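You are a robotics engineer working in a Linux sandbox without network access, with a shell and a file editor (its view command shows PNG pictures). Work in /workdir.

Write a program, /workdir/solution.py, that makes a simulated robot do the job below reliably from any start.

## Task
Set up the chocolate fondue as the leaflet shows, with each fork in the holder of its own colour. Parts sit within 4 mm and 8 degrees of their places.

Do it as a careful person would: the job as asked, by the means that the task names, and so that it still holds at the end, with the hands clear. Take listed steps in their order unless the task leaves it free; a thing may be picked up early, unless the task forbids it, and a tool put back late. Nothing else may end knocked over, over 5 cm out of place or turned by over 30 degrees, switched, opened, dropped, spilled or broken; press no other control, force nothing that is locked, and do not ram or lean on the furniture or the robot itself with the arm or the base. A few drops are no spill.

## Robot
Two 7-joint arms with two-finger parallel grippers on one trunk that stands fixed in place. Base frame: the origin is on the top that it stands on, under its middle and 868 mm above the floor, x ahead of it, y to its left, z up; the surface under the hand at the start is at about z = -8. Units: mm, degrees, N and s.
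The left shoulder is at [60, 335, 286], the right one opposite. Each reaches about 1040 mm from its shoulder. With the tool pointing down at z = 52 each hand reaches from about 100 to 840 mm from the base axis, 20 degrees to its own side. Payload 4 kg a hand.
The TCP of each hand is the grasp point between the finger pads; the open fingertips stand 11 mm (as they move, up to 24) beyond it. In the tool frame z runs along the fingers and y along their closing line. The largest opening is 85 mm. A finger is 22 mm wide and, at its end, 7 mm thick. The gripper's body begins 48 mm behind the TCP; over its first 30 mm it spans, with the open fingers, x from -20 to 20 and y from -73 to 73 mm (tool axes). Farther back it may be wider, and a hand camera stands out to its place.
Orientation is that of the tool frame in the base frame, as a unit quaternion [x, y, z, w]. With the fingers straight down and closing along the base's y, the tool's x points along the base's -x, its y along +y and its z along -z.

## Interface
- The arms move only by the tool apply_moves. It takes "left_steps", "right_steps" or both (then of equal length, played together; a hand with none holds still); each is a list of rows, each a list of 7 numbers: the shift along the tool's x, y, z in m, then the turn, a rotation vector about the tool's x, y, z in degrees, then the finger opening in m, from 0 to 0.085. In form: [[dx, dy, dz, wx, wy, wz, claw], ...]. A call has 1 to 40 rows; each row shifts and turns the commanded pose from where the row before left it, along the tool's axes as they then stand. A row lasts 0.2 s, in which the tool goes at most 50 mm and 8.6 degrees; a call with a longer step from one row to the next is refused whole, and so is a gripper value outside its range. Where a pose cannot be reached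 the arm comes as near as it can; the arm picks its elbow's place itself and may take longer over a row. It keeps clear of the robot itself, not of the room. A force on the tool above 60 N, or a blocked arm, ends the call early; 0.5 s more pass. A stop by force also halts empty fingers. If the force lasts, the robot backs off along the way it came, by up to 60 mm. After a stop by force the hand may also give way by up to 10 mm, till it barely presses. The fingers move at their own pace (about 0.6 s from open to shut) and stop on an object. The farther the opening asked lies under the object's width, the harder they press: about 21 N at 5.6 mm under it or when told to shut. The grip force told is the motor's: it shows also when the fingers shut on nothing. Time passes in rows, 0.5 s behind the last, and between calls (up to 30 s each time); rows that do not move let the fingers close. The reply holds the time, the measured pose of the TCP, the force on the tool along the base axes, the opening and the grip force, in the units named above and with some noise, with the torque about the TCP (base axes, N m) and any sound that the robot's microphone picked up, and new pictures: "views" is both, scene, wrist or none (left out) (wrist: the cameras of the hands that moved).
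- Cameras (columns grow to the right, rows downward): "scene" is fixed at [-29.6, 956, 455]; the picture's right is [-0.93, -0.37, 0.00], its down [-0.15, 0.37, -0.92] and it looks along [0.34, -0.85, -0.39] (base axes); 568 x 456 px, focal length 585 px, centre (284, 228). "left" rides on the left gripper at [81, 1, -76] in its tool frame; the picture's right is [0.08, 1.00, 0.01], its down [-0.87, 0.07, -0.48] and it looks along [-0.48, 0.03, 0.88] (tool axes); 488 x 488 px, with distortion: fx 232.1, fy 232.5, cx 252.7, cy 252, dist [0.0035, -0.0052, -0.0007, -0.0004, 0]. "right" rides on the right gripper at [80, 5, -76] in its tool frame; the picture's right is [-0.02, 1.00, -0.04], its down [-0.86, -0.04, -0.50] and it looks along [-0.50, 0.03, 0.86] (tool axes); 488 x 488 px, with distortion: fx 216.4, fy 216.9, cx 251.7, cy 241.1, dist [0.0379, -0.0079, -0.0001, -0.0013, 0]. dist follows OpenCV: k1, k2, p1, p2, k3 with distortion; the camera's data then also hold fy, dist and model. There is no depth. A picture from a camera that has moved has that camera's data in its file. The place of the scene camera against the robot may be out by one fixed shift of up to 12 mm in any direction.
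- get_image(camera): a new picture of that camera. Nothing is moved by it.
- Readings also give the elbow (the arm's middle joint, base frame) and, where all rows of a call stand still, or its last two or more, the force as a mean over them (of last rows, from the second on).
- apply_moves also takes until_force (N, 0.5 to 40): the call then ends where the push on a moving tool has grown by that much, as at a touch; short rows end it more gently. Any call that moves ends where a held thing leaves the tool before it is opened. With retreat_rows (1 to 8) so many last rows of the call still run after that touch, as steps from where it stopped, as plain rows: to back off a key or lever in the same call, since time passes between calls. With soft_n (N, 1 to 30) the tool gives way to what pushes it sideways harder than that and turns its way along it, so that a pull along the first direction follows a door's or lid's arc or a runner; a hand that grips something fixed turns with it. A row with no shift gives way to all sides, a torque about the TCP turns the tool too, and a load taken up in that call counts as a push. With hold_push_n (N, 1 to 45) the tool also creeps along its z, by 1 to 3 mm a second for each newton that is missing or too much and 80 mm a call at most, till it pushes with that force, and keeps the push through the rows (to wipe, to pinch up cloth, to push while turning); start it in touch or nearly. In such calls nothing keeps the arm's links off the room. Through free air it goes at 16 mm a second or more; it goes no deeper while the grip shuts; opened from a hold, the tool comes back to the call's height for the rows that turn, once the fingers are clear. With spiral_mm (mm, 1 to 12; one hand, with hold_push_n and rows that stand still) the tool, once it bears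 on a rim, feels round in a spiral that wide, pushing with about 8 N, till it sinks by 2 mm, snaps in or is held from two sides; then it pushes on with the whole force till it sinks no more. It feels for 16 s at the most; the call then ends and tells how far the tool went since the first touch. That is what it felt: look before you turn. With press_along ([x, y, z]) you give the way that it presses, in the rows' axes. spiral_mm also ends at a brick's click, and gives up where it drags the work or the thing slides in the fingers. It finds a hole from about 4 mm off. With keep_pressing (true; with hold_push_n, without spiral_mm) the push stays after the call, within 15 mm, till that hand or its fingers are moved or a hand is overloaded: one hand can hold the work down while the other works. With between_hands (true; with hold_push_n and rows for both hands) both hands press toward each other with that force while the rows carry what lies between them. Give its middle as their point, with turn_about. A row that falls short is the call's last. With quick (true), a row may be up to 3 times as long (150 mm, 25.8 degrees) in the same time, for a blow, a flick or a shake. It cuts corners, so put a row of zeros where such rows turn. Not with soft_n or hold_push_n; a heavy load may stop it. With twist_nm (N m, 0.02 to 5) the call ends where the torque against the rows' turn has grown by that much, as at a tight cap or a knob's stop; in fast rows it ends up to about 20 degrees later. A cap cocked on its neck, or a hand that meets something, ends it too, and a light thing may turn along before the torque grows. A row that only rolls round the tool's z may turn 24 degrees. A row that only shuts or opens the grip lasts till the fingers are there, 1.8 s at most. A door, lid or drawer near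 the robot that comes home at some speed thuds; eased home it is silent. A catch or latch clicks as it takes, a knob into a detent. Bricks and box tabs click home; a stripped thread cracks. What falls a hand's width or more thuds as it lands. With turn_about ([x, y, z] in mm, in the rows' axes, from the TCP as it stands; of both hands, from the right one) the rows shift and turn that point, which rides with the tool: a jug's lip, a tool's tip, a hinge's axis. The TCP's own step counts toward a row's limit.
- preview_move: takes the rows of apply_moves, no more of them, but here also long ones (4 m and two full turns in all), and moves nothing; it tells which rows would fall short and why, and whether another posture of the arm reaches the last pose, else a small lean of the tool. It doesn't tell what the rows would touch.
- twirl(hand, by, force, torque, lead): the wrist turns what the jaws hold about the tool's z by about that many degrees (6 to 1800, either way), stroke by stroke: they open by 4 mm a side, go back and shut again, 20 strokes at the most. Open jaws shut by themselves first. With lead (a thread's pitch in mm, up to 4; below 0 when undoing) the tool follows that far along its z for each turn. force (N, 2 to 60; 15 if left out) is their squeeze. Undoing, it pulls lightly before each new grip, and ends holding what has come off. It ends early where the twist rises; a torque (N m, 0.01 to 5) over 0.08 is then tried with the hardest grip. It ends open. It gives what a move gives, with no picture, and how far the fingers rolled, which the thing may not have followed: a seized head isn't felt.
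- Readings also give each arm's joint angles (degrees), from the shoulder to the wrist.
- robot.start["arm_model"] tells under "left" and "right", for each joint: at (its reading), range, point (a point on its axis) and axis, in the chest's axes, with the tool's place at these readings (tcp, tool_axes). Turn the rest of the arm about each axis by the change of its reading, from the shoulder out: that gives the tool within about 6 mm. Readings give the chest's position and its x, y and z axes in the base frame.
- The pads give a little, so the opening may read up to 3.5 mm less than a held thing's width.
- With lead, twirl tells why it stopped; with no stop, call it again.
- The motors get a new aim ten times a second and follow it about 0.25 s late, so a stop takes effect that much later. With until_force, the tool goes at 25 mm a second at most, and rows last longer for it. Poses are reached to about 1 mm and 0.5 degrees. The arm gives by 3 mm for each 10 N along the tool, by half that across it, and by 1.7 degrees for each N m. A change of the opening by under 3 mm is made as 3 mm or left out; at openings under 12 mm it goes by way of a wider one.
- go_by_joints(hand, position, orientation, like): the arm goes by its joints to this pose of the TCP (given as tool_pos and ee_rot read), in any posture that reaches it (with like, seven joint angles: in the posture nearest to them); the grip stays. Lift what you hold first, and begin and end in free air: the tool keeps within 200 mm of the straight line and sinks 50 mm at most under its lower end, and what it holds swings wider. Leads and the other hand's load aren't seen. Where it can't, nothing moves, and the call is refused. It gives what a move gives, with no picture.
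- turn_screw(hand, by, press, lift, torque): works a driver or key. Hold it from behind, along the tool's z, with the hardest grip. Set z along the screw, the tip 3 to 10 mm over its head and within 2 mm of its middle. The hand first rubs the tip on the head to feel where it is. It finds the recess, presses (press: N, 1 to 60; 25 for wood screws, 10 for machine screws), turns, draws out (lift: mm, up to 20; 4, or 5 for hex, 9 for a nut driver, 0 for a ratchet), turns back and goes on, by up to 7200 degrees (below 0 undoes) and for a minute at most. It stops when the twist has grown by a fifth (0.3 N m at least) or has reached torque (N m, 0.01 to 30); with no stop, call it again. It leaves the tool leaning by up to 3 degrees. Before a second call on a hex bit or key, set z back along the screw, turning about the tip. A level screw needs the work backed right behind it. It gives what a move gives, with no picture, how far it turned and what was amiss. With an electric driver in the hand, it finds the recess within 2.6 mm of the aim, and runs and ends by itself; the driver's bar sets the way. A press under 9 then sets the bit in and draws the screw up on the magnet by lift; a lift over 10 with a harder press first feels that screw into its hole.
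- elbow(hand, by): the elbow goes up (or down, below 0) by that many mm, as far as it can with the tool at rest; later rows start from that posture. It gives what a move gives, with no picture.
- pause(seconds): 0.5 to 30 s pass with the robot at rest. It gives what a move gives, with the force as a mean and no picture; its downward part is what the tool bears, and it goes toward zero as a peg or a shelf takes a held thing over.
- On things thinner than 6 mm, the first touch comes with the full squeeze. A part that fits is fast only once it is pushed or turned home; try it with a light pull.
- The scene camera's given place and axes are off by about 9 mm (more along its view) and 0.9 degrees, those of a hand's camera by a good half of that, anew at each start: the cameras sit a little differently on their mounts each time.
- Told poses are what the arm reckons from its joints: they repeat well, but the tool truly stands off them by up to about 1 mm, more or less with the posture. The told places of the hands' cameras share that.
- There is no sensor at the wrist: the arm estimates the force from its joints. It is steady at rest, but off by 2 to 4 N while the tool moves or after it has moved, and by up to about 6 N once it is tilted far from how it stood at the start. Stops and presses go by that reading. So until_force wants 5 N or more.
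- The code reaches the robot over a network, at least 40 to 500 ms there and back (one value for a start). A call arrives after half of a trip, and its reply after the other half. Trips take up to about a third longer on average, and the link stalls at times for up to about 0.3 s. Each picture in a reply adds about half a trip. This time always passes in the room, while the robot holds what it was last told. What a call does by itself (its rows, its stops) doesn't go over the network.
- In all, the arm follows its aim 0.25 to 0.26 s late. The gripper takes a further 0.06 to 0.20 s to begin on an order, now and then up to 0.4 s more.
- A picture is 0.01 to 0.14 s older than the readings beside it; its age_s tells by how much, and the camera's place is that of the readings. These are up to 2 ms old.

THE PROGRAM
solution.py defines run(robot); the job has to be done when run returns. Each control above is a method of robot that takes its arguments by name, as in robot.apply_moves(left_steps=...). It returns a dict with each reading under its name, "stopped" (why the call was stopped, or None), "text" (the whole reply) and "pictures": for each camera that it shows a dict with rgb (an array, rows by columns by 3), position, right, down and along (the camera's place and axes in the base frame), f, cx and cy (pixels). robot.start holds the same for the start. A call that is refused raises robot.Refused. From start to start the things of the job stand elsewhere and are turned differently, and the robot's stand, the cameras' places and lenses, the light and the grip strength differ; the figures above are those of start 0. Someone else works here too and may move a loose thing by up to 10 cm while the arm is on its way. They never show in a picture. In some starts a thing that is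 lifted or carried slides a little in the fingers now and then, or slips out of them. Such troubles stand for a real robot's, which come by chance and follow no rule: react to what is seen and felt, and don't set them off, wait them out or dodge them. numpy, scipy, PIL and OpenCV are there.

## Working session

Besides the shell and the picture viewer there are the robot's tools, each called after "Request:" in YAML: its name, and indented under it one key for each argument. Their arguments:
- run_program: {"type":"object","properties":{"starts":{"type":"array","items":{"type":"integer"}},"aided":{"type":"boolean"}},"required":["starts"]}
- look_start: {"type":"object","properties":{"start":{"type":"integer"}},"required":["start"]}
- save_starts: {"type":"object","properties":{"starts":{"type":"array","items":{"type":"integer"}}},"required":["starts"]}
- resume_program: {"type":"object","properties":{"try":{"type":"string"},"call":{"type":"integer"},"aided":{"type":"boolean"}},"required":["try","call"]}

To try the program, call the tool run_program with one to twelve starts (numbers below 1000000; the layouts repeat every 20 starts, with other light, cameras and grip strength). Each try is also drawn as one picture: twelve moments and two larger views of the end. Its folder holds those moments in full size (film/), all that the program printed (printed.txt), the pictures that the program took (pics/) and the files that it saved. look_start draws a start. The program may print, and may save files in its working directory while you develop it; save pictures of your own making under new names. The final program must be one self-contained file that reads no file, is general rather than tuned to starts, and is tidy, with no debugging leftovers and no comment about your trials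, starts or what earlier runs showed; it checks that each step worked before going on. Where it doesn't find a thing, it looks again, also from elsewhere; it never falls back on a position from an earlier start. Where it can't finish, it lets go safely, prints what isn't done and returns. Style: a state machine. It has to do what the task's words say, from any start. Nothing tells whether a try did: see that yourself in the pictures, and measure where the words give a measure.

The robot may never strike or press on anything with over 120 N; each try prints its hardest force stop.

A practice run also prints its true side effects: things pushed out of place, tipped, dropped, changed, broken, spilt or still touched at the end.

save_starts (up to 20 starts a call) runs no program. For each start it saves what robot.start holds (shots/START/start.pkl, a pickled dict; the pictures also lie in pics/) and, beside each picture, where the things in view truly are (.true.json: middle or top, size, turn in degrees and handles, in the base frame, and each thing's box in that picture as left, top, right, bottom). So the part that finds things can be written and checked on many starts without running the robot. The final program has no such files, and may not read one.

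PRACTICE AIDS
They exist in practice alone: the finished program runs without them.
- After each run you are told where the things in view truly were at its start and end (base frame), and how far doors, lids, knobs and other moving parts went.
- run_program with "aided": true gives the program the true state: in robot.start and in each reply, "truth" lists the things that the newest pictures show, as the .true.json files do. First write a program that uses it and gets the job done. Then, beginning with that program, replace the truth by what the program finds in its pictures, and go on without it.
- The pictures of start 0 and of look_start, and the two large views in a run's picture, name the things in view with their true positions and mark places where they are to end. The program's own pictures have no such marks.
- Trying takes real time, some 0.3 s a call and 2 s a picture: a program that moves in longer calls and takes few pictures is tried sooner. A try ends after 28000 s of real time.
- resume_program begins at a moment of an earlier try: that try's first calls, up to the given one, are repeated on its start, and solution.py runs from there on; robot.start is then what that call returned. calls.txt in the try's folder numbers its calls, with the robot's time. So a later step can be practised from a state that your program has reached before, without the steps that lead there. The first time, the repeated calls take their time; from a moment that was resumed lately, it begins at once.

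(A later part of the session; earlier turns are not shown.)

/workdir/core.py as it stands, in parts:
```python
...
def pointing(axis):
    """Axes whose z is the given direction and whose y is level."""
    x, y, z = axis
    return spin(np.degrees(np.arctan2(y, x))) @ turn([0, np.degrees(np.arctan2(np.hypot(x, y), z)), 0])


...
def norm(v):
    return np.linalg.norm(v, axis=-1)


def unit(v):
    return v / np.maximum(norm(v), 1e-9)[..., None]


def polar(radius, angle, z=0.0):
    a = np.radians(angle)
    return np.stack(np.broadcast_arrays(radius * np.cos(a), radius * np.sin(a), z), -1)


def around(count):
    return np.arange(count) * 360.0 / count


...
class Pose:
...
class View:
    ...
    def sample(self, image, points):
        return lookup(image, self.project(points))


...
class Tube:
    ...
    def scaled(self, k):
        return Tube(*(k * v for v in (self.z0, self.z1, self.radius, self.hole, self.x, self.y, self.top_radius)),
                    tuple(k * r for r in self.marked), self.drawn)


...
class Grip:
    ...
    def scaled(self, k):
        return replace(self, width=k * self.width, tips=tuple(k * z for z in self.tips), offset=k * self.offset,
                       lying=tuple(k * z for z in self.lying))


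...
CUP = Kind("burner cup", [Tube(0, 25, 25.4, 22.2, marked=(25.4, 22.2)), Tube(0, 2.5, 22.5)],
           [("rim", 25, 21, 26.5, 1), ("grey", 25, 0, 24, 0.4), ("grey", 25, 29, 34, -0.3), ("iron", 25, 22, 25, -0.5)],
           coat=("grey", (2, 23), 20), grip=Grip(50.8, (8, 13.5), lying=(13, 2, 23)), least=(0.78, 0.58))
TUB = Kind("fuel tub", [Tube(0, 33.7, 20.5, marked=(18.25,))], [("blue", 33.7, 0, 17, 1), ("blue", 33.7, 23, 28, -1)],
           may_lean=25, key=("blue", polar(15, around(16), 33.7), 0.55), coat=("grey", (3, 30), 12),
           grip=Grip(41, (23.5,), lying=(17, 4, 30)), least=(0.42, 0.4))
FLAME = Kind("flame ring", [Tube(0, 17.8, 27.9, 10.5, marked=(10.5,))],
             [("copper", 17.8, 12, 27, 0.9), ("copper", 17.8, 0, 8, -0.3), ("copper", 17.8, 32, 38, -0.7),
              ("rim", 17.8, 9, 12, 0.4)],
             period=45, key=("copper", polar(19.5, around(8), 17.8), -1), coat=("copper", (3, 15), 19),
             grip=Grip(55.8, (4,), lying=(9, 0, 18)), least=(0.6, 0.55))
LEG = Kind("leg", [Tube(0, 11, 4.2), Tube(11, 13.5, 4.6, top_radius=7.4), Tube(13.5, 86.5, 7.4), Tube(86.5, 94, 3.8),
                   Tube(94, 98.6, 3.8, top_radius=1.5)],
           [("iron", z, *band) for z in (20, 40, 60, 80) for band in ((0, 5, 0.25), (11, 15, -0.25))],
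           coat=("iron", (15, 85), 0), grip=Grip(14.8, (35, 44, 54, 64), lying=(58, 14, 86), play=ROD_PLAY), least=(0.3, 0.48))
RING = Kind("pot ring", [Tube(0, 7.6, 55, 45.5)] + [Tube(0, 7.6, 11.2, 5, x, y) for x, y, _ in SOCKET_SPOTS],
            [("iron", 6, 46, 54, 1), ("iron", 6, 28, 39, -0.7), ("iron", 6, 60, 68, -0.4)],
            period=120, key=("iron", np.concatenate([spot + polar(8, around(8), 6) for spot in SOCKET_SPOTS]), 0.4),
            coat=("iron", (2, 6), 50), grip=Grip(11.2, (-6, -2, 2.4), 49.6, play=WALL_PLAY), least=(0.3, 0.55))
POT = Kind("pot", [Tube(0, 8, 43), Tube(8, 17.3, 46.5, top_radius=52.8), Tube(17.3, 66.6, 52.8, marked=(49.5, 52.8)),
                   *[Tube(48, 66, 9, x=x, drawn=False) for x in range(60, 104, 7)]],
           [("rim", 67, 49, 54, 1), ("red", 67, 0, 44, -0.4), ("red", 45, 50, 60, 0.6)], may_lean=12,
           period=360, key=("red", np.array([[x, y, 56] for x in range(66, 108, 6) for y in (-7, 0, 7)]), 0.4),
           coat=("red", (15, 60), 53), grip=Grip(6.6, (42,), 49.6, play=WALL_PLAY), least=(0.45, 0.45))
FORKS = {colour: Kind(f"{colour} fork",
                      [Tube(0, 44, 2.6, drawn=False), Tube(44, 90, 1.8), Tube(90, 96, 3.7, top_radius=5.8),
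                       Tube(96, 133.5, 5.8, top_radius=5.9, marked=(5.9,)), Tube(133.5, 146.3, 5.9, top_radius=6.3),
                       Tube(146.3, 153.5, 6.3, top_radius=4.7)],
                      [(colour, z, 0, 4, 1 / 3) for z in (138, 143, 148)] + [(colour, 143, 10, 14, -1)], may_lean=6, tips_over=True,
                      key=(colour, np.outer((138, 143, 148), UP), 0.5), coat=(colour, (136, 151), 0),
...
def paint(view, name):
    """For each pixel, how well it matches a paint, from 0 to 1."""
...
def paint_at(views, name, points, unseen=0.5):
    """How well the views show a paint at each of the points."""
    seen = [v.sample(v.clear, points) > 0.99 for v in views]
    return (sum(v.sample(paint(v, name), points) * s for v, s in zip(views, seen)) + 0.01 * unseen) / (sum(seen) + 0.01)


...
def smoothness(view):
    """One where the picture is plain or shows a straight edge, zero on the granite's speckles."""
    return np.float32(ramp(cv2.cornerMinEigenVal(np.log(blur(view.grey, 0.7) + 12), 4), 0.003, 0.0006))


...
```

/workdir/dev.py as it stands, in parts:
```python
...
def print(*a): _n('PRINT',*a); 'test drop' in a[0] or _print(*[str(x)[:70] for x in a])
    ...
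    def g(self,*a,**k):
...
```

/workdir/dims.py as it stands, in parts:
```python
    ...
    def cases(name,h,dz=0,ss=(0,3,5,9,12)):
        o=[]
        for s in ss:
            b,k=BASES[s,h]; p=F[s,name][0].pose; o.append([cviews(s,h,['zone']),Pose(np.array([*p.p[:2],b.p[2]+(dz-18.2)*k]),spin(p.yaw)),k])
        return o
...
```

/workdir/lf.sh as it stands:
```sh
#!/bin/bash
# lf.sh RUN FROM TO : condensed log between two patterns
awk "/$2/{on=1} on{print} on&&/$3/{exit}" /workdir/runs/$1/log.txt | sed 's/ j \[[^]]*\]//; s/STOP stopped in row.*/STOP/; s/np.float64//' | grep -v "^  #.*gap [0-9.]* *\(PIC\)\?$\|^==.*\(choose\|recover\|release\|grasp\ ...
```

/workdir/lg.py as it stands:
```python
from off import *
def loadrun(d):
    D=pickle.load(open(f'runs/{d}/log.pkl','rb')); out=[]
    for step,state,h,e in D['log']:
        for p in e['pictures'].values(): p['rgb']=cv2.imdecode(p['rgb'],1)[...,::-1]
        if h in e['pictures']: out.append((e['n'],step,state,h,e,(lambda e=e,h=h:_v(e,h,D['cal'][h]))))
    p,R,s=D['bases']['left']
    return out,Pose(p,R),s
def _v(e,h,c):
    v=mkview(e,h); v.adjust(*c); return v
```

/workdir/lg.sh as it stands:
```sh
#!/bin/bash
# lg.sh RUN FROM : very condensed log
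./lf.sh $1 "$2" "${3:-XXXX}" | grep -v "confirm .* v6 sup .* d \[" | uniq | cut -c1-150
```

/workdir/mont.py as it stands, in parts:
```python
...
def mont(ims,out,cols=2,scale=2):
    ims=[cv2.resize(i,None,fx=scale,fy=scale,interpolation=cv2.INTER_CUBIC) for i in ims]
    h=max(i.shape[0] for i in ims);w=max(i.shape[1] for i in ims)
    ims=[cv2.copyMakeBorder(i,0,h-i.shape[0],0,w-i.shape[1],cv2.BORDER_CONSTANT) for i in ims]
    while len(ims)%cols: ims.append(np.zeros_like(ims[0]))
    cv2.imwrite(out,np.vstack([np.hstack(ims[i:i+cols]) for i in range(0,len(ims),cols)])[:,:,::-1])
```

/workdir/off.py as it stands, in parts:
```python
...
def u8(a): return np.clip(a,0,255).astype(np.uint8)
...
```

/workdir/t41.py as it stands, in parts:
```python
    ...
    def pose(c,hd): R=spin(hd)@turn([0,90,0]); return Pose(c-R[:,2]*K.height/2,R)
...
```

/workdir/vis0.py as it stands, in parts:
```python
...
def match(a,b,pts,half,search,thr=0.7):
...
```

Request:
run_program:
  starts: [113,114,116,117,118,108,119,120]
  aided: true

```text
start 113: the program ran to its end; ended at 1769 s after 683 calls; force stops 0; side effects: none; picture: runs/025_start113/film.png
truly, at the start (base frame, mm): burner cup middle [225.0, 338.0, 20.0], turned -21.0 degrees; fuel paste tub middle [228.0, 511.0, 19.0], turned 77.0 degrees; flame ring middle [211.0, 266.0, 17.0], turned -143.0 degrees; iron leg middle [305.0, 226.0, 56.0], turned -113.0 degrees; iron leg middle [363.0, 227.0, 56.0], turned 130.0 degrees; iron leg middle [423.0, 238.0, 56.0], turned -18.0 degrees; pot ring middle [338.0, 382.0, 23.0], turned 78.0 degrees; chocolate pot middle [399.0, -252.0, 40.0], turned 113.0 degrees; green dipping fork middle [256.0, -117.0, 82.0], turned -88.0 degrees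; red dipping fork middle [258.0, -175.0, 82.0], turned -88.0 degrees; blue dipping fork middle [260.0, -232.0, 82.0], turned -88.0 degrees; yellow dipping fork middle [263.0, -304.0, 82.0], turned 40.0 degrees; orange half middle [367.0, 594.0, 27.0], turned 92.0 degrees; citrus press lever middle [656.0, 639.0, 320.0], turned to -0.0 degrees (shut 0.0, open 65.0); juice glass middle [253.0, 585.0, 38.0], turned 92.0 degrees; nutcracker lever middle [660.0, 389.0, 200.0], turned to -0.0 degrees (shut 0.0, open 62.0)
truly, at the end (base frame, mm): burner cup middle [302.0, 77.0, 38.0], turned -54.0 degrees; fuel paste tub middle [302.0, 77.0, 45.0], turned -25.0 degrees; flame ring middle [302.0, 76.0, 59.0], turned -132.0 degrees; iron leg middle [274.0, 24.0, 73.0], turned -107.0 degrees; iron leg middle [270.0, 127.0, 73.0], turned 43.0 degrees; iron leg middle [361.0, 78.0, 73.0], turned -47.0 degrees; pot ring middle [297.0, 69.0, 113.0], turned 153.0 degrees; chocolate pot middle [303.0, 50.0, 136.0], turned -89.0 degrees; green dipping fork middle [267.0, -35.0, 99.0], turned -1.0 degrees; red dipping fork middle [333.0, 185.0, 99.0], turned -107.0 degrees; blue dipping fork middle [345.0, -27.0, 99.0], turned 178.0 degrees; yellow dipping fork middle [260.0, 185.0, 99.0], turned -161.0 degrees; juice glass middle [249.0, 685.0, 38.0], turned 92.0 degrees
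truly, parts that move: citrus press lever turns from 0 (shut) to 65 (open) degrees: -0 at the start, -0 to -0 on the way, -0 at the end; nutcracker lever turns from 0 (shut) to 62 (open) degrees: -0 at the start, -0 to -0 on the way, -0 at the end; oat flaker crank turns from 0 (shut) to 360 (open) degrees: 0 at the start, 0 to 0 on the way, 0 at the end; nut mill crank turns from 0 (shut) to 360 (open) degrees: 0 at the start, 0 to 0 on the way, 0 at the end
The burner cup may have moved.
leg 1: stopped in row 25 (right hand): the held thing left the tool; t
The fondue is set up.

start 114: the program ran to its end; ended at 4646 s after 1622 calls; force stops 0; side effects: none; picture: runs/025_start114/film.png
truly, at the start (base frame, mm): burner cup middle [218.0, 156.0, 21.0], turned -12.0 degrees; fuel paste tub middle [231.0, 282.0, 25.0], turned -116.0 degrees; flame ring middle [334.0, 323.0, 18.0], turned -133.0 degrees; iron leg middle [282.0, 107.0, 56.0], turned 105.0 degrees; iron leg middle [314.0, 116.0, 56.0], turned 10.0 degrees; iron leg middle [387.0, 76.0, 56.0], turned -135.0 degrees; pot ring middle [355.0, 218.0, 24.0], turned -95.0 degrees; chocolate pot middle [359.0, -371.0, 41.0], turned -142.0 degrees; green dipping fork middle [190.0, -239.0, 81.0], turned -86.0 degrees; red dipping fork middle [195.0, -292.0, 81.0], turned -95.0 degrees; blue dipping fork middle [190.0, -347.0, 81.0], turned -95.0 degrees; yellow dipping fork middle [186.0, -403.0, 81.0], turned -94.0 degrees; nutcracker lever middle [655.0, 215.0, 199.0], turned to -0.0 degrees (shut 0.0, open 62.0); citrus press lever middle [683.0, 464.0, 331.0], turned to -0.0 degrees (shut 0.0, open 65.0); orange half middle [389.0, 457.0, 28.0], turned 85.0 degrees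; leaflet middle [524.0, -96.0, 131.0], turned -94.0 degrees
truly, at the end (base frame, mm): burner cup middle [417.0, -196.0, 25.0], turned -35.0 degrees; fuel paste tub middle [231.0, 282.0, 25.0], turned -116.0 degrees; flame ring middle [334.0, 323.0, 18.0], turned -133.0 degrees; iron leg middle [282.0, 107.0, 56.0], turned 105.0 degrees; iron leg middle [314.0, 116.0, 56.0], turned 10.0 degrees; iron leg middle [387.0, 76.0, 56.0], turned -135.0 degrees; pot ring middle [355.0, 218.0, 24.0], turned -95.0 degrees; chocolate pot middle [359.0, -371.0, 41.0], turned -142.0 degrees; green dipping fork middle [190.0, -239.0, 81.0], turned -86.0 degrees; red dipping fork middle [195.0, -292.0, 81.0], turned -95.0 degrees; blue dipping fork middle [190.0, -347.0, 81.0], turned -95.0 degrees; yellow dipping fork middle [186.0, -403.0, 81.0], turned -94.0 degrees
truly, parts that move: nutcracker lever turns from 0 (shut) to 62 (open) degrees: -0 at the start, -0 to -0 on the way, -0 at the end; citrus press lever turns from 0 (shut) to 65 (open) degrees: -0 at the start, -0 to -0 on the way, -0 at the end; oat flaker crank turns from 0 (shut) to 360 (open) degrees: 0 at the start, 0 to 0 on the way, 0 at the end
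burner cup: neither hand could get hold of it
burner cup: neither hand could get hold of it
The burner cup may have moved.
burner cup: neither hand could get hold of it
The burner cup may have moved.
burner cup: neither hand could get hold of it
burner cup: the right arm did not get where it was sent
The burner cup may have moved.
burner cup: neither hand could get hold of it
burner cup: neither hand could get hold of it
The burner cup may have moved.
burner cup: neither hand could get hold of it
The burner cup may have moved.
The burner cup may have moved.
The burner cup may have moved.
burner cup: neither hand could get hold of it
The burner cup may have moved.
burner cup: neither hand could get hold of it
The burner cup may have moved.
burner cup: neither hand could get hold of it
The burner cup may have moved.
burner cup: neither hand could get hold of it
The burner cup may have moved.
The burner cup may have moved.
burner cup: neither hand could get hold of it
The burner cup may have moved.
burner cup: the right arm did not get where it was sent
The burner cup may have moved.
burner cup: neither hand could get hold of it
burner cup: the right arm did not get where it was sent
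burner cup: the right arm did not get where it was sent
burner cup: the right arm did not get where it was sent
Not done: burner cup, fuel tub, flame ring, leg 1, leg 2, leg 3, pot r

start 116: the program ran to its end; ended at 1861 s after 748 calls; force stops 0; side effects: cf cup was dropped, not set down; cf leg2 was dropped, not set down; cf ring was dropped, not set down; picture: runs/025_start116/film.png
truly, at the start (base frame, mm): burner cup middle [267.0, 338.0, 19.0], turned -81.0 degrees; fuel paste tub middle [258.0, 454.0, 23.0], turned -176.0 degrees; flame ring middle [323.0, 432.0, 16.0], turned -33.0 degrees; iron leg middle [289.0, 209.0, 55.0], turned 61.0 degrees; iron leg middle [353.0, 198.0, 55.0], turned 106.0 degrees; iron leg middle [417.0, 229.0, 55.0], turned -142.0 degrees; pot ring middle [382.0, 332.0, 22.0], turned -41.0 degrees; chocolate pot middle [452.0, -314.0, 40.0], turned 12.0 degrees; green dipping fork middle [255.0, -153.0, 82.0], turned -90.0 degrees; red dipping fork middle [255.0, -211.0, 82.0], turned -90.0 degrees; blue dipping fork middle [255.0, -269.0, 82.0], turned -90.0 degrees; yellow dipping fork middle [254.0, -327.0, 82.0], turned -90.0 degrees; citrus press lever middle [690.0, 589.0, 331.0], turned to -0.0 degrees (shut 0.0, open 65.0); nutcracker lever middle [680.0, 339.0, 200.0], turned to -0.0 degrees (shut 0.0, open 62.0); granite base middle [309.0, 41.0, 35.0], turned -90.0 degrees; leaflet middle [581.0, 41.0, 128.0], turned -89.0 degrees
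truly, at the end (base frame, mm): burner cup middle [310.0, 42.0, 37.0], turned -19.0 degrees; fuel paste tub middle [310.0, 41.0, 45.0], turned -79.0 degrees; flame ring middle [310.0, 42.0, 59.0], turned -136.0 degrees; iron leg middle [279.0, -11.0, 73.0], turned 100.0 degrees; iron leg middle [279.0, 94.0, 73.0], turned 121.0 degrees; iron leg middle [369.0, 41.0, 73.0], turned 153.0 degrees; pot ring middle [306.0, 49.0, 114.0], turned 29.0 degrees; chocolate pot middle [310.0, 15.0, 136.0], turned -90.0 degrees; green dipping fork middle [269.0, -65.0, 100.0], turned -74.0 degrees; red dipping fork middle [346.0, 150.0, 100.0], turned -57.0 degrees; blue dipping fork middle [347.0, -71.0, 100.0], turned -135.0 degrees; yellow dipping fork middle [271.0, 147.0, 100.0], turned -34.0 degrees; raclette pan middle [198.0, 853.0, 6.0], turned 0.0 degrees; juice glass middle [281.0, 651.0, 38.0], turned 90.0 degrees; raclette pan middle [296.0, 852.0, 6.0], turned 0.0 degrees
truly, parts that move: citrus press lever turns from 0 (shut) to 65 (open) degrees: -0 at the start, -0 to -0 on the way, -0 at the end; nutcracker lever turns from 0 (shut) to 62 (open) degrees: -0 at the start, -0 to -0 on the way, -0 at the end; nut mill crank turns from 0 (shut) to 360 (open) degrees: 0 at the start, 0 to 0 on the way, 0 at the end; oat flaker crank turns from 0 (shut) to 360 (open) degrees: 0 at the start, 0 to 0 on the way, 0 at the end
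The fuel tub may have moved.
The green fork may have moved.
The fondue is set up.

start 117: the program ran to its end; ended at 1948 s after 812 calls; force stops 0; side effects: none; picture: runs/025_start117/film.png
truly, at the start (base frame, mm): burner cup middle [230.0, 455.0, 19.0], turned 154.0 degrees; fuel paste tub middle [238.0, 341.0, 23.0], turned -165.0 degrees; flame ring middle [315.0, 479.0, 16.0], turned 152.0 degrees; iron leg middle [274.0, 255.0, 55.0], turned 135.0 degrees; iron leg middle [371.0, 248.0, 55.0], turned 101.0 degrees; iron leg middle [407.0, 233.0, 55.0], turned 70.0 degrees; pot ring middle [369.0, 373.0, 22.0], turned -91.0 degrees; chocolate pot middle [407.0, -232.0, 40.0], turned -58.0 degrees; green dipping fork middle [235.0, -106.0, 82.0], turned -91.0 degrees; red dipping fork middle [234.0, -164.0, 82.0], turned -91.0 degrees; blue dipping fork middle [240.0, -232.0, 82.0], turned 1.0 degrees; yellow dipping fork middle [231.0, -280.0, 82.0], turned -91.0 degrees; granite base middle [292.0, 86.0, 35.0], turned -91.0 degrees; leaflet middle [580.0, 80.0, 128.0], turned -98.0 degrees; fondue board middle [311.0, 85.0, 20.0], turned -91.0 degrees; citrus press lever middle [683.0, 628.0, 338.0], turned to -0.0 degrees (shut 0.0, open 65.0)
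truly, at the end (base frame, mm): burner cup middle [292.0, 86.0, 37.0], turned 56.0 degrees; flame ring middle [291.0, 86.0, 58.0], turned 44.0 degrees; iron leg middle [261.0, 35.0, 72.0], turned 134.0 degrees; iron leg middle [263.0, 138.0, 72.0], turned 133.0 degrees; iron leg middle [352.0, 85.0, 72.0], turned 98.0 degrees; pot ring middle [288.0, 77.0, 113.0], turned 148.0 degrees; chocolate pot middle [293.0, 59.0, 136.0], turned -91.0 degrees; green dipping fork middle [235.0, -106.0, 82.0], turned -91.0 degrees; red dipping fork middle [330.0, 192.0, 99.0], turned -129.0 degrees; blue dipping fork middle [240.0, -231.0, 82.0], turned 0.0 degrees; yellow dipping fork middle [236.0, -6.0, 30.0], turned -172.0 degrees
truly, parts that move: citrus press lever turns from 0 (shut) to 65 (open) degrees: -0 at the start, -0 to -0 on the way, -0 at the end; nutcracker lever turns from 0 (shut) to 62 (open) degrees: -0 at the start, -0 to -0 on the way, -0 at the end; oat flaker crank turns from 0 (shut) to 360 (open) degrees: 0 at the start, 0 to 0 on the way, 0 at the end
yellow fork: neither hand could get hold of it
yellow fork: neither hand could get hold of it
yellow fork: neither hand could get hold of it
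yellow fork: neither hand could get hold of it
yellow fork: neither hand could get hold of it
yellow fork: neither hand could get hold of it
yellow fork: neither hand could get hold of it
yellow fork: neither hand could get hold of it
yellow fork: neither hand could get hold of it
yellow fork: neither hand could get hold of it
yellow fork: not found
Not done: yellow fork, green fork, blue fork

start 118: the program ran to its end; ended at 2738 s after 963 calls; force stops 0; side effects: none; picture: runs/025_start118/film.png
truly, at the start (base frame, mm): burner cup middle [247.0, 353.0, 20.0], turned 79.0 degrees; fuel paste tub middle [213.0, 265.0, 24.0], turned -165.0 degrees; flame ring middle [209.0, 183.0, 16.0], turned 65.0 degrees; iron leg middle [279.0, 136.0, 55.0], turned 70.0 degrees; iron leg middle [325.0, 156.0, 55.0], turned 33.0 degrees; iron leg middle [392.0, 160.0, 55.0], turned 13.0 degrees; pot ring middle [345.0, 256.0, 23.0], turned -90.0 degrees; chocolate pot middle [207.0, -487.0, 35.0], turned -173.0 degrees; green dipping fork middle [225.0, -225.0, 82.0], turned -90.0 degrees; red dipping fork middle [225.0, -282.0, 82.0], turned -90.0 degrees; blue dipping fork middle [226.0, -340.0, 82.0], turned -90.0 degrees; yellow dipping fork middle [226.0, -398.0, 82.0], turned -90.0 degrees; leaflet middle [538.0, -50.0, 128.0], turned -89.0 degrees; nutcracker lever middle [644.0, 271.0, 205.0], turned to -0.0 degrees (shut 0.0, open 62.0); granite base middle [276.0, -32.0, 35.0], turned -90.0 degrees; citrus press lever middle [652.0, 521.0, 342.0], turned to -0.0 degrees (shut 0.0, open 65.0)
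truly, at the end (base frame, mm): burner cup middle [277.0, -33.0, 37.0], turned 86.0 degrees; fuel paste tub middle [276.0, -32.0, 45.0], turned -134.0 degrees; flame ring middle [277.0, -32.0, 59.0], turned -45.0 degrees; iron leg middle [335.0, -32.0, 73.0], turned 175.0 degrees; iron leg middle [247.0, -84.0, 73.0], turned 46.0 degrees; iron leg middle [432.0, 62.0, 3.0], turned -179.0 degrees; pot ring middle [345.0, 256.0, 23.0], turned -90.0 degrees; chocolate pot middle [207.0, -488.0, 34.0], turned -173.0 degrees; green dipping fork middle [225.0, -225.0, 82.0], turned -90.0 degrees; red dipping fork middle [225.0, -282.0, 82.0], turned -90.0 degrees; blue dipping fork middle [226.0, -340.0, 82.0], turned -90.0 degrees; yellow dipping fork middle [226.0, -398.0, 82.0], turned -90.0 degrees; raclette pan middle [154.0, 778.0, 7.0], turned 0.0 degrees
truly, parts that move: nutcracker lever turns from 0 (shut) to 62 (open) degrees: -0 at the start, -0 to -0 on the way, -0 at the end; citrus press lever turns from 0 (shut) to 65 (open) degrees: -0 at the start, -0 to -0 on the way, -0 at the end; oat flaker crank turns from 0 (shut) to 360 (open) degrees: 0 at the start, 0 to 0 on the way, 0 at the end; nut mill crank turns from 0 (shut) to 360 (open) degrees: 0 at the start, 0 to 0 on the way, 0 at the end
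burner cup: stopped in row 4 (right hand): the held thing left the too
leg 3: neither hand could get hold of it
leg 3: neither hand could get hold of it
leg 3: neither hand could get hold of it
leg 3: neither hand could get hold of it
leg 3: neither hand could get hold of it
leg 3: neither hand could get hold of it
leg 3: neither hand could get hold of it
leg 3: neither hand could get hold of it
leg 3: neither hand could get hold of it
leg 3: neither hand could get hold of it
leg 3: neither hand could get hold of it
Not done: leg 3, pot ring, pot, red fork, yellow fork, green fork, blu

start 108: the program ran to its end; ended at 1689 s after 696 calls; force stops 0; side effects: none; picture: runs/025_start108/film.png
truly, at the start (base frame, mm): burner cup middle [210.0, 111.0, 15.0], turned -80.0 degrees; fuel paste tub middle [180.0, 204.0, 19.0], turned -81.0 degrees; flame ring middle [167.0, 341.0, 12.0], turned -156.0 degrees; iron leg middle [297.0, 102.0, 50.0], turned -163.0 degrees; iron leg middle [331.0, 139.0, 50.0], turned 98.0 degrees; iron leg middle [397.0, 103.0, 50.0], turned 55.0 degrees; pot ring middle [331.0, 235.0, 18.0], turned -83.0 degrees; chocolate pot middle [385.0, -274.0, 35.0], turned 128.0 degrees; green dipping fork middle [267.0, -248.0, 76.0], turned -83.0 degrees; red dipping fork middle [273.0, -304.0, 76.0], turned -83.0 degrees; blue dipping fork middle [280.0, -361.0, 76.0], turned -83.0 degrees; yellow dipping fork middle [287.0, -417.0, 76.0], turned -83.0 degrees; nutcracker lever middle [631.0, 288.0, 217.0], turned to -0.0 degrees (shut 0.0, open 62.0); leaflet middle [587.0, -99.0, 124.0], turned -90.0 degrees; granite base middle [295.0, -55.0, 30.0], turned -83.0 degrees; fondue board middle [314.0, -52.0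, 16.0], turned -83.0 degrees
truly, at the end (base frame, mm): burner cup middle [296.0, -55.0, 32.0], turned 121.0 degrees; flame ring middle [295.0, -55.0, 53.0], turned -128.0 degrees; iron leg middle [260.0, -8.0, 67.0], turned 160.0 degrees; iron leg middle [353.0, -47.0, 67.0], turned 84.0 degrees; iron leg middle [272.0, -109.0, 67.0], turned 18.0 degrees; pot ring middle [292.0, -63.0, 106.0], turned 157.0 degrees; chocolate pot middle [298.0, -79.0, 129.0], turned -82.0 degrees; green dipping fork middle [272.0, -166.0, 93.0], turned 48.0 degrees; red dipping fork middle [323.0, 56.0, 93.0], turned -32.0 degrees; blue dipping fork middle [345.0, -158.0, 93.0], turned -118.0 degrees; yellow dipping fork middle [243.0, 44.0, 93.0], turned 116.0 degrees; raclette pan middle [181.0, 749.0, 2.0], turned 7.0 degrees; raclette pan middle [84.0, 737.0, 2.0], turned 7.0 degrees; raclette pan middle [278.0, 760.0, 2.0], turned 7.0 degrees
truly, parts that move: nutcracker lever turns from 0 (shut) to 62 (open) degrees: -0 at the start, -0 to -0 on the way, -0 at the end; citrus press lever turns from 0 (shut) to 65 (open) degrees: -0 at the start, -0 to -0 on the way, -0 at the end; fondue fork drawer slides from 0 (shut) to 361 (open) mm: 0 at the start, 0 to 0 on the way, 0 at the end; nut mill crank turns from 0 (shut) to 360 (open) degrees: 0 at the start, 0 to 0 on the way, 0 at the end; oat flaker crank turns from 0 (shut) to 360 (open) degrees: 0 at the start, 0 to 0 on the way, 0 at the end
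The pot may have moved.
flame ring: it slipped out of the fingers
The fondue is set up.

start 119: the program ran to its end; ended at 1762 s after 743 calls; force stops 0; side effects: none; picture: runs/025_start119/film.png
truly, at the start (base frame, mm): burner cup middle [187.0, 449.0, 19.0], turned 27.0 degrees; fuel paste tub middle [186.0, 225.0, 23.0], turned -123.0 degrees; flame ring middle [282.0, 468.0, 15.0], turned 31.0 degrees; iron leg middle [244.0, 223.0, 56.0], turned -163.0 degrees; iron leg middle [291.0, 220.0, 56.0], turned -171.0 degrees; iron leg middle [390.0, 223.0, 56.0], turned 24.0 degrees; pot ring middle [299.0, 350.0, 22.0], turned 83.0 degrees; chocolate pot middle [368.0, -216.0, 40.0], turned 129.0 degrees; green dipping fork middle [245.0, -151.0, 83.0], turned -84.0 degrees; red dipping fork middle [252.0, -210.0, 83.0], turned -84.0 degrees; blue dipping fork middle [259.0, -269.0, 83.0], turned -84.0 degrees; yellow dipping fork middle [265.0, -328.0, 83.0], turned -84.0 degrees; citrus press lever middle [589.0, 641.0, 323.0], turned to -0.0 degrees (shut 0.0, open 65.0); nutcracker lever middle [608.0, 392.0, 190.0], turned to -0.0 degrees (shut 0.0, open 62.0); leaflet middle [565.0, 48.0, 127.0], turned -81.0 degrees; orange half middle [303.0, 575.0, 26.0], turned 96.0 degrees
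truly, at the end (base frame, mm): burner cup middle [278.0, 51.0, 37.0], turned 126.0 degrees; fuel paste tub middle [277.0, 52.0, 45.0], turned 180.0 degrees; iron leg middle [338.0, 59.0, 73.0], turned 157.0 degrees; iron leg middle [240.0, 101.0, 73.0], turned -14.0 degrees; iron leg middle [253.0, -4.0, 73.0], turned -120.0 degrees; pot ring middle [274.0, 44.0, 115.0], turned 157.0 degrees; chocolate pot middle [281.0, 24.0, 138.0], turned -83.0 degrees; green dipping fork middle [251.0, -59.0, 101.0], turned 3.0 degrees; red dipping fork middle [301.0, 165.0, 101.0], turned -48.0 degrees; blue dipping fork middle [328.0, -57.0, 101.0], turned -117.0 degrees; yellow dipping fork middle [227.0, 160.0, 101.0], turned 103.0 degrees; orange half middle [284.0, 740.0, 26.0], turned 96.0 degrees; orange half middle [293.0, 657.0, 26.0], turned 96.0 degrees
truly, parts that move: citrus press lever turns from 0 (shut) to 65 (open) degrees: -0 at the start, -0 to -0 on the way, -0 at the end; nutcracker lever turns from 0 (shut) to 62 (open) degrees: -0 at the start, -0 to -0 on the way, -0 at the end; oat flaker crank turns from 0 (shut) to 360 (open) degrees: 0 at the start, 0 to 0 on the way, 0 at the end
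The fondue is set up.

start 120: the program ran to its end; ended at 2859 s after 1115 calls; force stops 0; side effects: cf cup was dropped, not set down; cf leg1 was dropped, not set down; cf ring was dropped, not set down; picture: runs/025_start120/film.png
truly, at the start (base frame, mm): burner cup middle [225.0, 268.0, 16.0], turned 160.0 degrees; fuel paste tub middle [269.0, 489.0, 20.0], turned 49.0 degrees; flame ring middle [203.0, 465.0, 13.0], turned -59.0 degrees; iron leg middle [261.0, 240.0, 53.0], turned -100.0 degrees; iron leg middle [313.0, 238.0, 53.0], turned -110.0 degrees; iron leg middle [378.0, 233.0, 53.0], turned -121.0 degrees; pot ring middle [318.0, 389.0, 19.0], turned 20.0 degrees; chocolate pot middle [452.0, -234.0, 37.0], turned 86.0 degrees; green dipping fork middle [241.0, -126.0, 80.0], turned 170.0 degrees; red dipping fork middle [244.0, -185.0, 80.0], turned -87.0 degrees; blue dipping fork middle [248.0, -244.0, 80.0], turned -87.0 degrees; citrus press lever middle [630.0, 646.0, 332.0], turned to -0.0 degrees (shut 0.0, open 65.0); granite base middle [283.0, 75.0, 32.0], turned -87.0 degrees; leaflet middle [586.0, 79.0, 124.0], turned -89.0 degrees; fondue board middle [303.0, 76.0, 17.0], turned -87.0 degrees; orange half middle [338.0, 599.0, 22.0], turned 93.0 degrees
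truly, at the end (base frame, mm): burner cup middle [283.0, 76.0, 34.0], turned -77.0 degrees; flame ring middle [283.0, 75.0, 56.0], turned -176.0 degrees; iron leg middle [345.0, 79.0, 71.0], turned -111.0 degrees; iron leg middle [250.0, 127.0, 71.0], turned -122.0 degrees; iron leg middle [256.0, 20.0, 71.0], turned -118.0 degrees; pot ring middle [279.0, 68.0, 112.0], turned 153.0 degrees; chocolate pot middle [283.0, 48.0, 136.0], turned -89.0 degrees; green dipping fork middle [241.0, -125.0, 80.0], turned 170.0 degrees; red dipping fork middle [319.0, 185.0, 98.0], turned 53.0 degrees; blue dipping fork middle [248.0, -244.0, 80.0], turned -87.0 degrees; juice glass middle [217.0, 682.0, 33.0], turned 93.0 degrees; orange half middle [328.0, 757.0, 22.0], turned 93.0 degrees
truly, parts that move: citrus press lever turns from 0 (shut) to 65 (open) degrees: -0 at the start, -0 to -0 on the way, -0 at the end; nutcracker lever turns from 0 (shut) to 62 (open) degrees: -0 at the start, -0 to -0 on the way, -0 at the end; oat flaker crank turns from 0 (shut) to 360 (open) degrees: 0 at the start, 0 to 0 on the way, 0 at the end
burner cup: neither hand could get hold of it
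pot ring: it slipped out of the fingers
yellow fork: neither hand could get hold of it
yellow fork: neither hand could get hold of it
yellow fork: neither hand could get hold of it
yellow fork: neither hand could get hold of it
yellow fork: neither hand could get hold of it
yellow fork: neither hand could get hold of it
yellow fork: neither hand could get hold of it
yellow fork: neither hand could get hold of it
yellow fork: neither hand could get hold of it
yellow fork: neither hand could get hold of it
Not done: yellow fork, green fork, blue fork
```

```bash
cd /workdir && ./lg.sh 025_start114 "DROP" | grep -v "confirm [^b]\|TEXT\|  #\|INSPECT b\|INSPECTED\|hold sup" | uniq | head -56; grep -B3 -m2 "did not get where" runs/025_start114/log.txt | cut -c1-200
```

```text
DROP burner cup 14 24
PRINT burner cup: test drop
== burner cup search t=207.2
   fallen burner cup 0.58 lead 0.092 @[419.2 44.0 39.2] lean 101.4 [-0.98 0.08 -0.20]
     TRUE burner cup [417.0, -196.0, 25.0] z [-7.0, 57.0] tilt 122 yaw -35.0
   fallen burner cup 0.51 lead 0.089 @[415.5 77.7 128.2] lean 96.1 [-0.99 0.08 -0.11]
   fallen burner cup 0.56 lead 0.303 @[274.3 453.0 5.4] lean 146.9 [-0.54 -0.04 -0.84]
     TRUE burner cup [417.0, -196.0, 25.0] z [-7.0, 57.0] tilt 122 yaw -35.0
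   fallen burner cup 0.30 lead 0.594 @[276.1 455.2 6.0] lean 30.7 [-0.07 -0.51 0.86]
   fallen burner cup 0.54 lead 0.035 @[188.4 -288.2 123.8] lean 72.6 [-0.95 0.07 0.30]
     TRUE burner cup [417.0, -196.0, 25.0] z [-7.0, 57.0] tilt 122 yaw -35.0
   fallen burner cup 0.56 lead 0.005 @[133.7 -258.4 29.5] lean 80.5 [-0.98 0.07 0.16]
== burner cup shove t=399.6
     TRUE burner cup [417.0, -196.0, 25.0] z [-7.0, 57.0] tilt 122 yaw -35.0
   fallen burner cup 0.61 lead 0.138 @[227.5 -173.4 35.6] lean 73.2 [0.07 0.95 0.29]
PRINT burner cup: neither hand could get hold of it
== burner cup search t=475.8
   confirm burner cup v6 sup 0.36 n 295 False
   fallen burner cup 0.55 lead 0.103 @[189.9 -283.8 127.3] lean 72.7 [-0.95 0.08 0.30]
     TRUE burner cup [417.0, -196.0, 25.0] z [-7.0, 57.0] tilt 122 yaw -35.0
   fallen burner cup 0.56 lead 0.063 @[137.7 -273.9 34.4] lean 108.5 [0.95 -0.07 -0.32]
== burner cup shove t=543.4
     TRUE burner cup [417.0, -196.0, 25.0] z [-7.0, 57.0] tilt 122 yaw -35.0
   fallen burner cup 0.62 lead 0.169 @[157.2 -256.2 36.0] lean 103.7 [0.97 -0.07 -0.24]
PRINT burner cup: neither hand could get hold of it
== burner cup search t=593.0
   confirm burner cup v6 sup 0.32 n 387 False
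   fallen burner cup 0.54 lead 0.079 @[187.3 -285.1 118.6] lean 72.7 [-0.95 0.07 0.30]
     TRUE burner cup [417.0, -196.0, 25.0] z [-7.0, 57.0] tilt 122 yaw -35.0
   fallen burner cup 0.59 lead 0.070 @[203.4 -161.3 74.9] lean 107.9 [0.95 -0.06 -0.31]
  plan REST burner cup right [-181 8 14] held [-15 -80 180] open 72 cost 20.7 place [329.2 -256.1 32.8] lean 90.0 yaw 115.6
== burner cup approach t=662.5
     TRUE burner cup [417.0, -196.0, 25.0] z [-7.0, 57.0] tilt 122 yaw -35.0
   confirm blue fork v1 sup 0.73 n 102 d [0.2 -0.2 -0.0] -> [190.2 -347.8 8.9] lean 0.3 yaw 0.0 mid [190.4 -347.4 81.4]
     TRUE burner cup [417.0, -196.0, 25.0] z [-7.0, 57.0] tilt 122 yaw -35.0
   confirm burner cup v1 sup 0.13 n 103 False
PRINT The burner cup may have moved.
     TRUE burner cup [417.0, -196.0, 25.0] z [-7.0, 57.0] tilt 122 yaw -35.0
   fallen burner cup 0.68 lead 0.229 @[263.1 -58.3 29.7] lean 120.0 [0.34 0.80 -0.50]
== burner cup shove t=696.7
     TRUE burner cup [417.0, -196.0, 25.0] z [-7.0, 57.0] tilt 122 yaw -35.0
   fallen burner cup 0.54 lead 0.108 @[264.3 -52.4 32.7] lean 127.4 [0.11 -0.79 -0.61]
PRINT burner cup: neither hand could get hold of it
== burner cup search t=732.4
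   confirm burner cup v6 sup 0.28 n 228 False
   fallen burner cup 0.45 lead 0.019 @[405.4 -18.6 44.3] lean 63.6 [0.89 -0.08 0.45]
   fallen burner cup 0.55 lead 0.135 @[192.4 -284.8 134.4] lean 72.5 [-0.95 0.07 0.30]
     TRUE burner cup [417.0, -196.0, 25.0] z [-7.0, 57.0] tilt 122 yaw -35.0
   fallen burner cup 0.61 lead 0.086 @[211.0 -166.1 97.2] lean 109.1 [0.94 -0.07 -0.33]
  plan REST burner cup right [-182 9 13] held [-15 -80 180] open 72 cost 20.6 place [329.2 -256.1 32.8] lean 90.0 yaw 115.6
== burner cup approach t=814.8
     TRUE burner cup [417.0, -196.0, 25.0] z [-7.0, 57.0] tilt 122 yaw -35.0
   confirm blue fork v1 sup 0.71 n 102 d [-0.3 -1.1 0.0] -> [189.7 -348.7 8.9] lean 1.0 yaw 0.0 mid [190.3 -347.6 81.4]
     TRUE burner cup [417.0, -196.0, 25.0] z [-7.0, 57.0] tilt 122 yaw -35.0
   confirm burner cup v1 sup 0.17 n 110 False
PRINT The burner cup may have moved.
   INSPECT burner cup mid [169.2 -281.5 139.4] lean 73
  #347 r ap 26 p [160.6 -271.0 232.9] a [-217.1 11.2 0.0] F [1.3 -0.7 1.5] gap 85.3 j [-0 -17 -6 136 -10 70 -38]  
     TEXT right hand out of reach, approached as far as the arm can: row 24 (row 24: the arm would meet the robot's body; short by 4.0 mm and 6.0 degrees)
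PRINT burner cup: the right arm did not get where it was sent
--
   INSPECT burner cup mid [177.5 -327.4 94.6] lean 71
  #1370 r ap 30 p [183.2 -307.6 201.3] a [-243.7 9.8 -0.1] F [2.2 0.4 0.2] gap 85.3 j [-23 -14 -10 141 -12 60 -43]  
     TEXT right hand out of reach, approached as far as the arm can: row 26 (row 26: the arm would meet the robot's body; short by 3.0 mm and 6.0 degrees)
PRINT burner cup: the right arm did not get where it was sent
```

```bash
cd /workdir && for r in 117 120; do ./lg.sh 025_start$r "DROP yellow" | grep -v "confirm \|TEXT\|INSPECT y\|INSPECTED\|hold sup\|search\|PRINT" | uniq | head -14; done; python3 - <<'E'
from lg import *
ims=[]
for r in ('025_start117','025_start120'):
    L,b,s=loadrun(r); X=[x for x in L if x[1]=='yellow fork' and x[2]=='inspect'][:4]
    for n,step,state,h,e,mk in X[:3]: im=u8(mk().colour).copy(); cv2.putText(im,r[-3:]+' '+str(n),(4,18),0,.6,(255,255,0),2); ims.append(im[:380])
mont(ims,'v/a.png',3,1)
E
```

```text
DROP yellow fork 11 27
   fallen yellow fork 0.48 lead 0.328 @[230.1 74.5 95.2] lean 166.4 [-0.05 -0.23 -0.97]
     TRUE yellow dipping fork [236.0, -6.0, 30.0] z [20.0, 40.0] tilt 89 yaw -172.0
   fallen yellow fork 0.62 lead 0.278 @[235.7 -5.8 27.7] lean 87.4 [-0.14 0.99 0.05]
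== yellow fork shove t=1116.8
     TRUE yellow dipping fork [236.0, -6.0, 30.0] z [20.0, 40.0] tilt 89 yaw -172.0
   fallen yellow fork 0.56 lead 0.160 @[234.8 -5.8 28.9] lean 86.8 [-0.13 0.99 0.06]
== yellow fork shove t=1170.9
     TRUE yellow dipping fork [236.0, -6.0, 30.0] z [20.0, 40.0] tilt 89 yaw -172.0
   fallen yellow fork 0.40 lead 0.323 @[247.6 31.9 94.8] lean 152.2 [-0.29 0.36 -0.88]
   fallen yellow fork 0.49 lead 0.453 @[230.2 69.6 95.9] lean 166.8 [-0.04 -0.22 -0.97]
     TRUE yellow dipping fork [236.0, -6.0, 30.0] z [20.0, 40.0] tilt 89 yaw -172.0
   fallen yellow fork 0.58 lead 0.336 @[235.7 -5.3 31.0] lean 90.3 [-0.14 0.99 -0.01]
== yellow fork shove t=1247.0
DROP yellow fork 11 33
   fallen yellow fork 0.68 lead 0.634 @[287.2 -69.3 27.9] lean 91.7 [0.46 0.89 -0.03]
     TRUE yellow dipping fork [287.0, -70.0, 27.0] z [18.0, 36.0] tilt 89 yaw 156.0
   fallen yellow fork 0.44 lead 0.627 @[317.1 -36.0 89.3] lean 154.8 [0.04 0.42 -0.90]
   fallen yellow fork 0.62 lead 0.219 @[286.7 -69.6 29.5] lean 90.9 [0.47 0.88 -0.02]
     TRUE yellow dipping fork [287.0, -70.0, 27.0] z [18.0, 36.0] tilt 89 yaw 156.0
   fallen yellow fork 0.40 lead 0.603 @[296.3 -25.5 95.8] lean 154.8 [0.34 0.26 -0.91]
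   fallen yellow fork 0.41 lead 0.101 @[159.7 273.8 10.6] lean 102.5 [-0.14 -0.97 -0.22]
   fallen yellow fork 0.43 lead 0.479 @[319.7 -56.0 79.6] lean 137.0 [-0.01 0.68 -0.73]
     TRUE yellow dipping fork [287.0, -70.0, 27.0] z [18.0, 36.0] tilt 89 yaw 156.0
   fallen yellow fork 0.64 lead 0.526 @[286.8 -69.8 27.1] lean 90.2 [0.47 0.88 -0.00]
== yellow fork shove t=1514.7
     TRUE yellow dipping fork [287.0, -70.0, 27.0] z [18.0, 36.0] tilt 89 yaw 156.0
   fallen yellow fork 0.41 lead 0.627 @[297.0 -25.0 94.5] lean 155.8 [0.32 0.26 -0.91]
```

View /workdir/v/a.png

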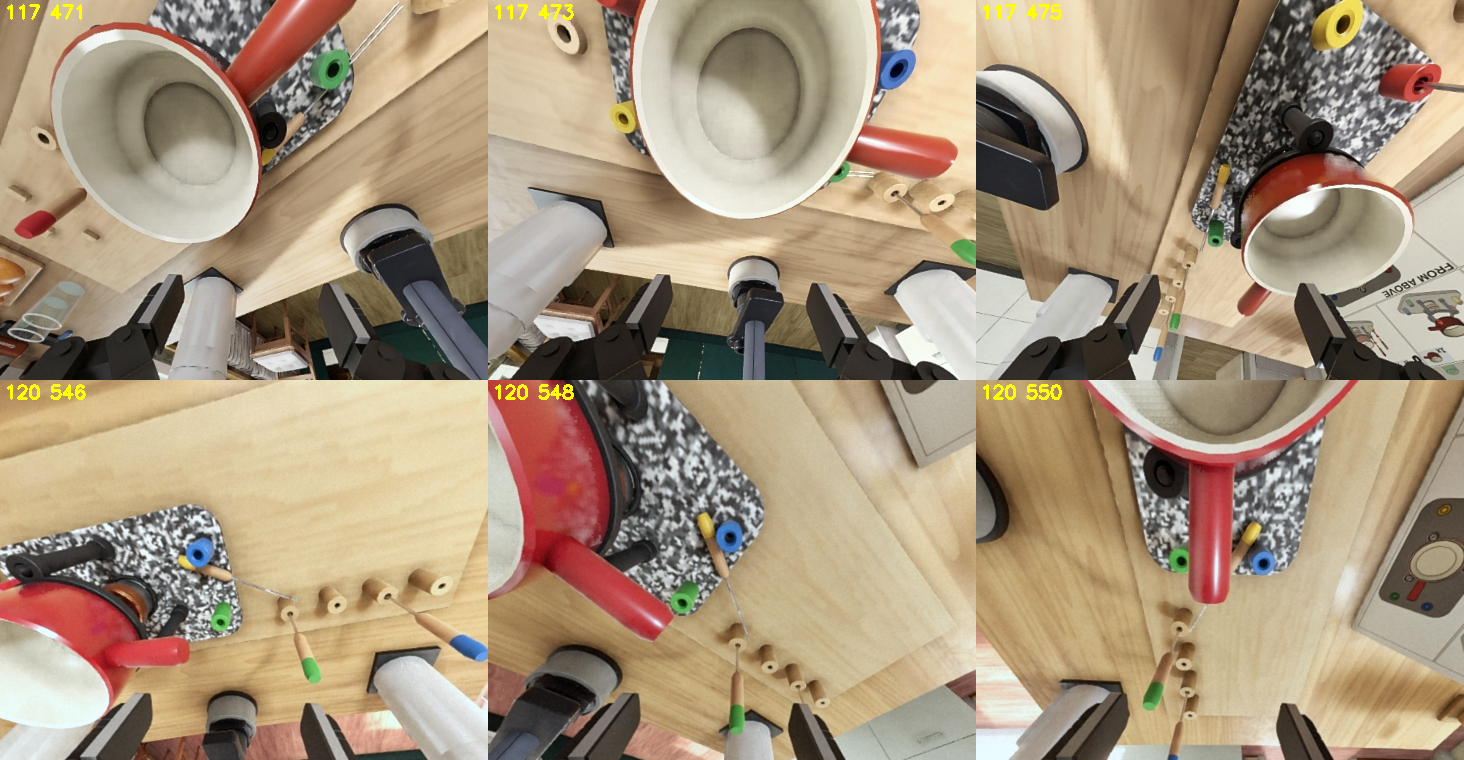

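```bash
cd /workdir && cat > t45.py <<'E'
"""paint share of logged fallen fits, good against bad"""
from lg import *
import re,glob,collections,os
K={'burner cup':CUP,'fuel tub':TUB,'flame ring':FLAME,'leg':LEG,'pot ring':RING,'pot':POT,**{k.name:k for k in FORKS.values()}}
R=collections.defaultdict(list)
for f in sorted(glob.glob('runs/*/log.txt')):
    if int(f[5:8])<18 or not os.path.exists(f[:-3]+'pkl'): continue
    true={}; ins=False; cases=[]
    for l in open(f):
        if 'INSPECT ' in l: ins=True; true={}; ns=[]
        m=re.match(r'\s+#(\d+) .*PIC',l)
        if m and ins: ns.append(int(m[1]))
        m=re.match(r'\s+TRUE (.*?) \[(.*?)\]',l)
        if m: true.setdefault(m[1],[]).append(np.array(eval(m[2])))
        m=re.match(r'\s+fallen (.*?) ([0-9.]+) lead (\S+) @\[(.*?)\] lean \S+ \[(.*?)\]',l)
        if m and ins:
            k=m[1].split()[-1] if 'ring' not in m[1] else m[1]; key={'tub':'tub','cup':'cup','fork':m[1].split()[0]+' dip','leg':'leg'}.get(k,k)
            T=[p for n,ps in true.items() if key in n for p in ps]; mid,ax=(np.array([float(x) for x in m[i].split()]) for i in (4,5))
            if float(m[2])>.5 and (T or k=='leg'): cases.append((k,K[m[1]],float(m[2]),min([norm(p-mid) for p in T],default=99),mid,unit(ax),ns))
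        if 'INSPECTED' in l: ins=False
    if not cases: continue
    try: L,b,s=loadrun(f[5:-8])
    except Exception as e: continue
    for k,kind,sup,err,mid,ax,ns in cases:
        V=[x[5]() for x in L if x[0] in ns]; kind=kind.scaled(s); pose=Pose(mid-kind.height/2*ax,pointing(ax)); name,z,r=kind.coat
        P=pose(np.concatenate([polar(r*(.6 if kind.grip.lying else 1),around(8),h) for h in np.linspace(*z,4)]))
        seen=[v.sample(v.clear,P)>.99 for v in V]
        a=paint_at(V,name,P).mean(); sm=np.mean([ (v.sample(paint(v,name)*smoothness(v),P)*q).sum()/max(q.sum(),1) for v,q in zip(V,seen)])
        R[k].append((err<7,sup,a,sm))
    del L
pickle.dump(dict(R),open('t45.pkl','wb'))
for k,v in R.items():
    v=np.array(v); g=v[:,0]>0
    print(k,'good',g.sum(),' '.join(f'{a:.0f}/{b:.0f}' for a,b in sorted(100*v[g,1:3],key=sum)[:12]))
    print('   bad',(~g).sum(),' '.join(f'{a:.0f}/{b:.0f}' for a,b in sorted(100*v[~g,1:3],key=sum)[::-1][:60:2]))
E
timeout 570 python3 t45.py
```

```text
fork good 68 53/48 51/52 54/50 56/50 56/50 69/38 57/50 57/50 58/50 58/50 60/50 60/51
   bad 7 55/98 51/75 52/50 53/0
leg good 66 51/100 52/100 55/97 53/100 54/100 54/100 55/100 73/83 56/100 75/82 58/100 60/100
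   bad 16 73/100 72/95 57/100 54/98 54/98 52/97 53/87 58/21
cup good 35 62/73 68/72 65/78 69/75 76/73 65/87 83/72 73/94 80/87 83/84 89/80 77/93
   bad 77 77/100 70/100 67/100 67/100 64/100 62/98 58/97 54/100 54/100 62/91 63/83 65/75 61/75 63/68 51/76 72/49 55/62 60/54 57/40 59/28 51/34 62/22 60/19 66/5 60/7 61/3 52/12 61/0 61/0 59/0
tub good 36 85/3 74/79 79/78 79/78 79/79 78/80 79/80 78/81 72/87 79/81 77/83 84/77
   bad 23 53/99 54/77 52/77 52/74 51/71 53/68 52/66 52/63 51/57 51/51 65/23 51/14
pot ring good 0 
   bad 2 90/97
flame ring good 2 74/92 93/76
   bad 0 
```

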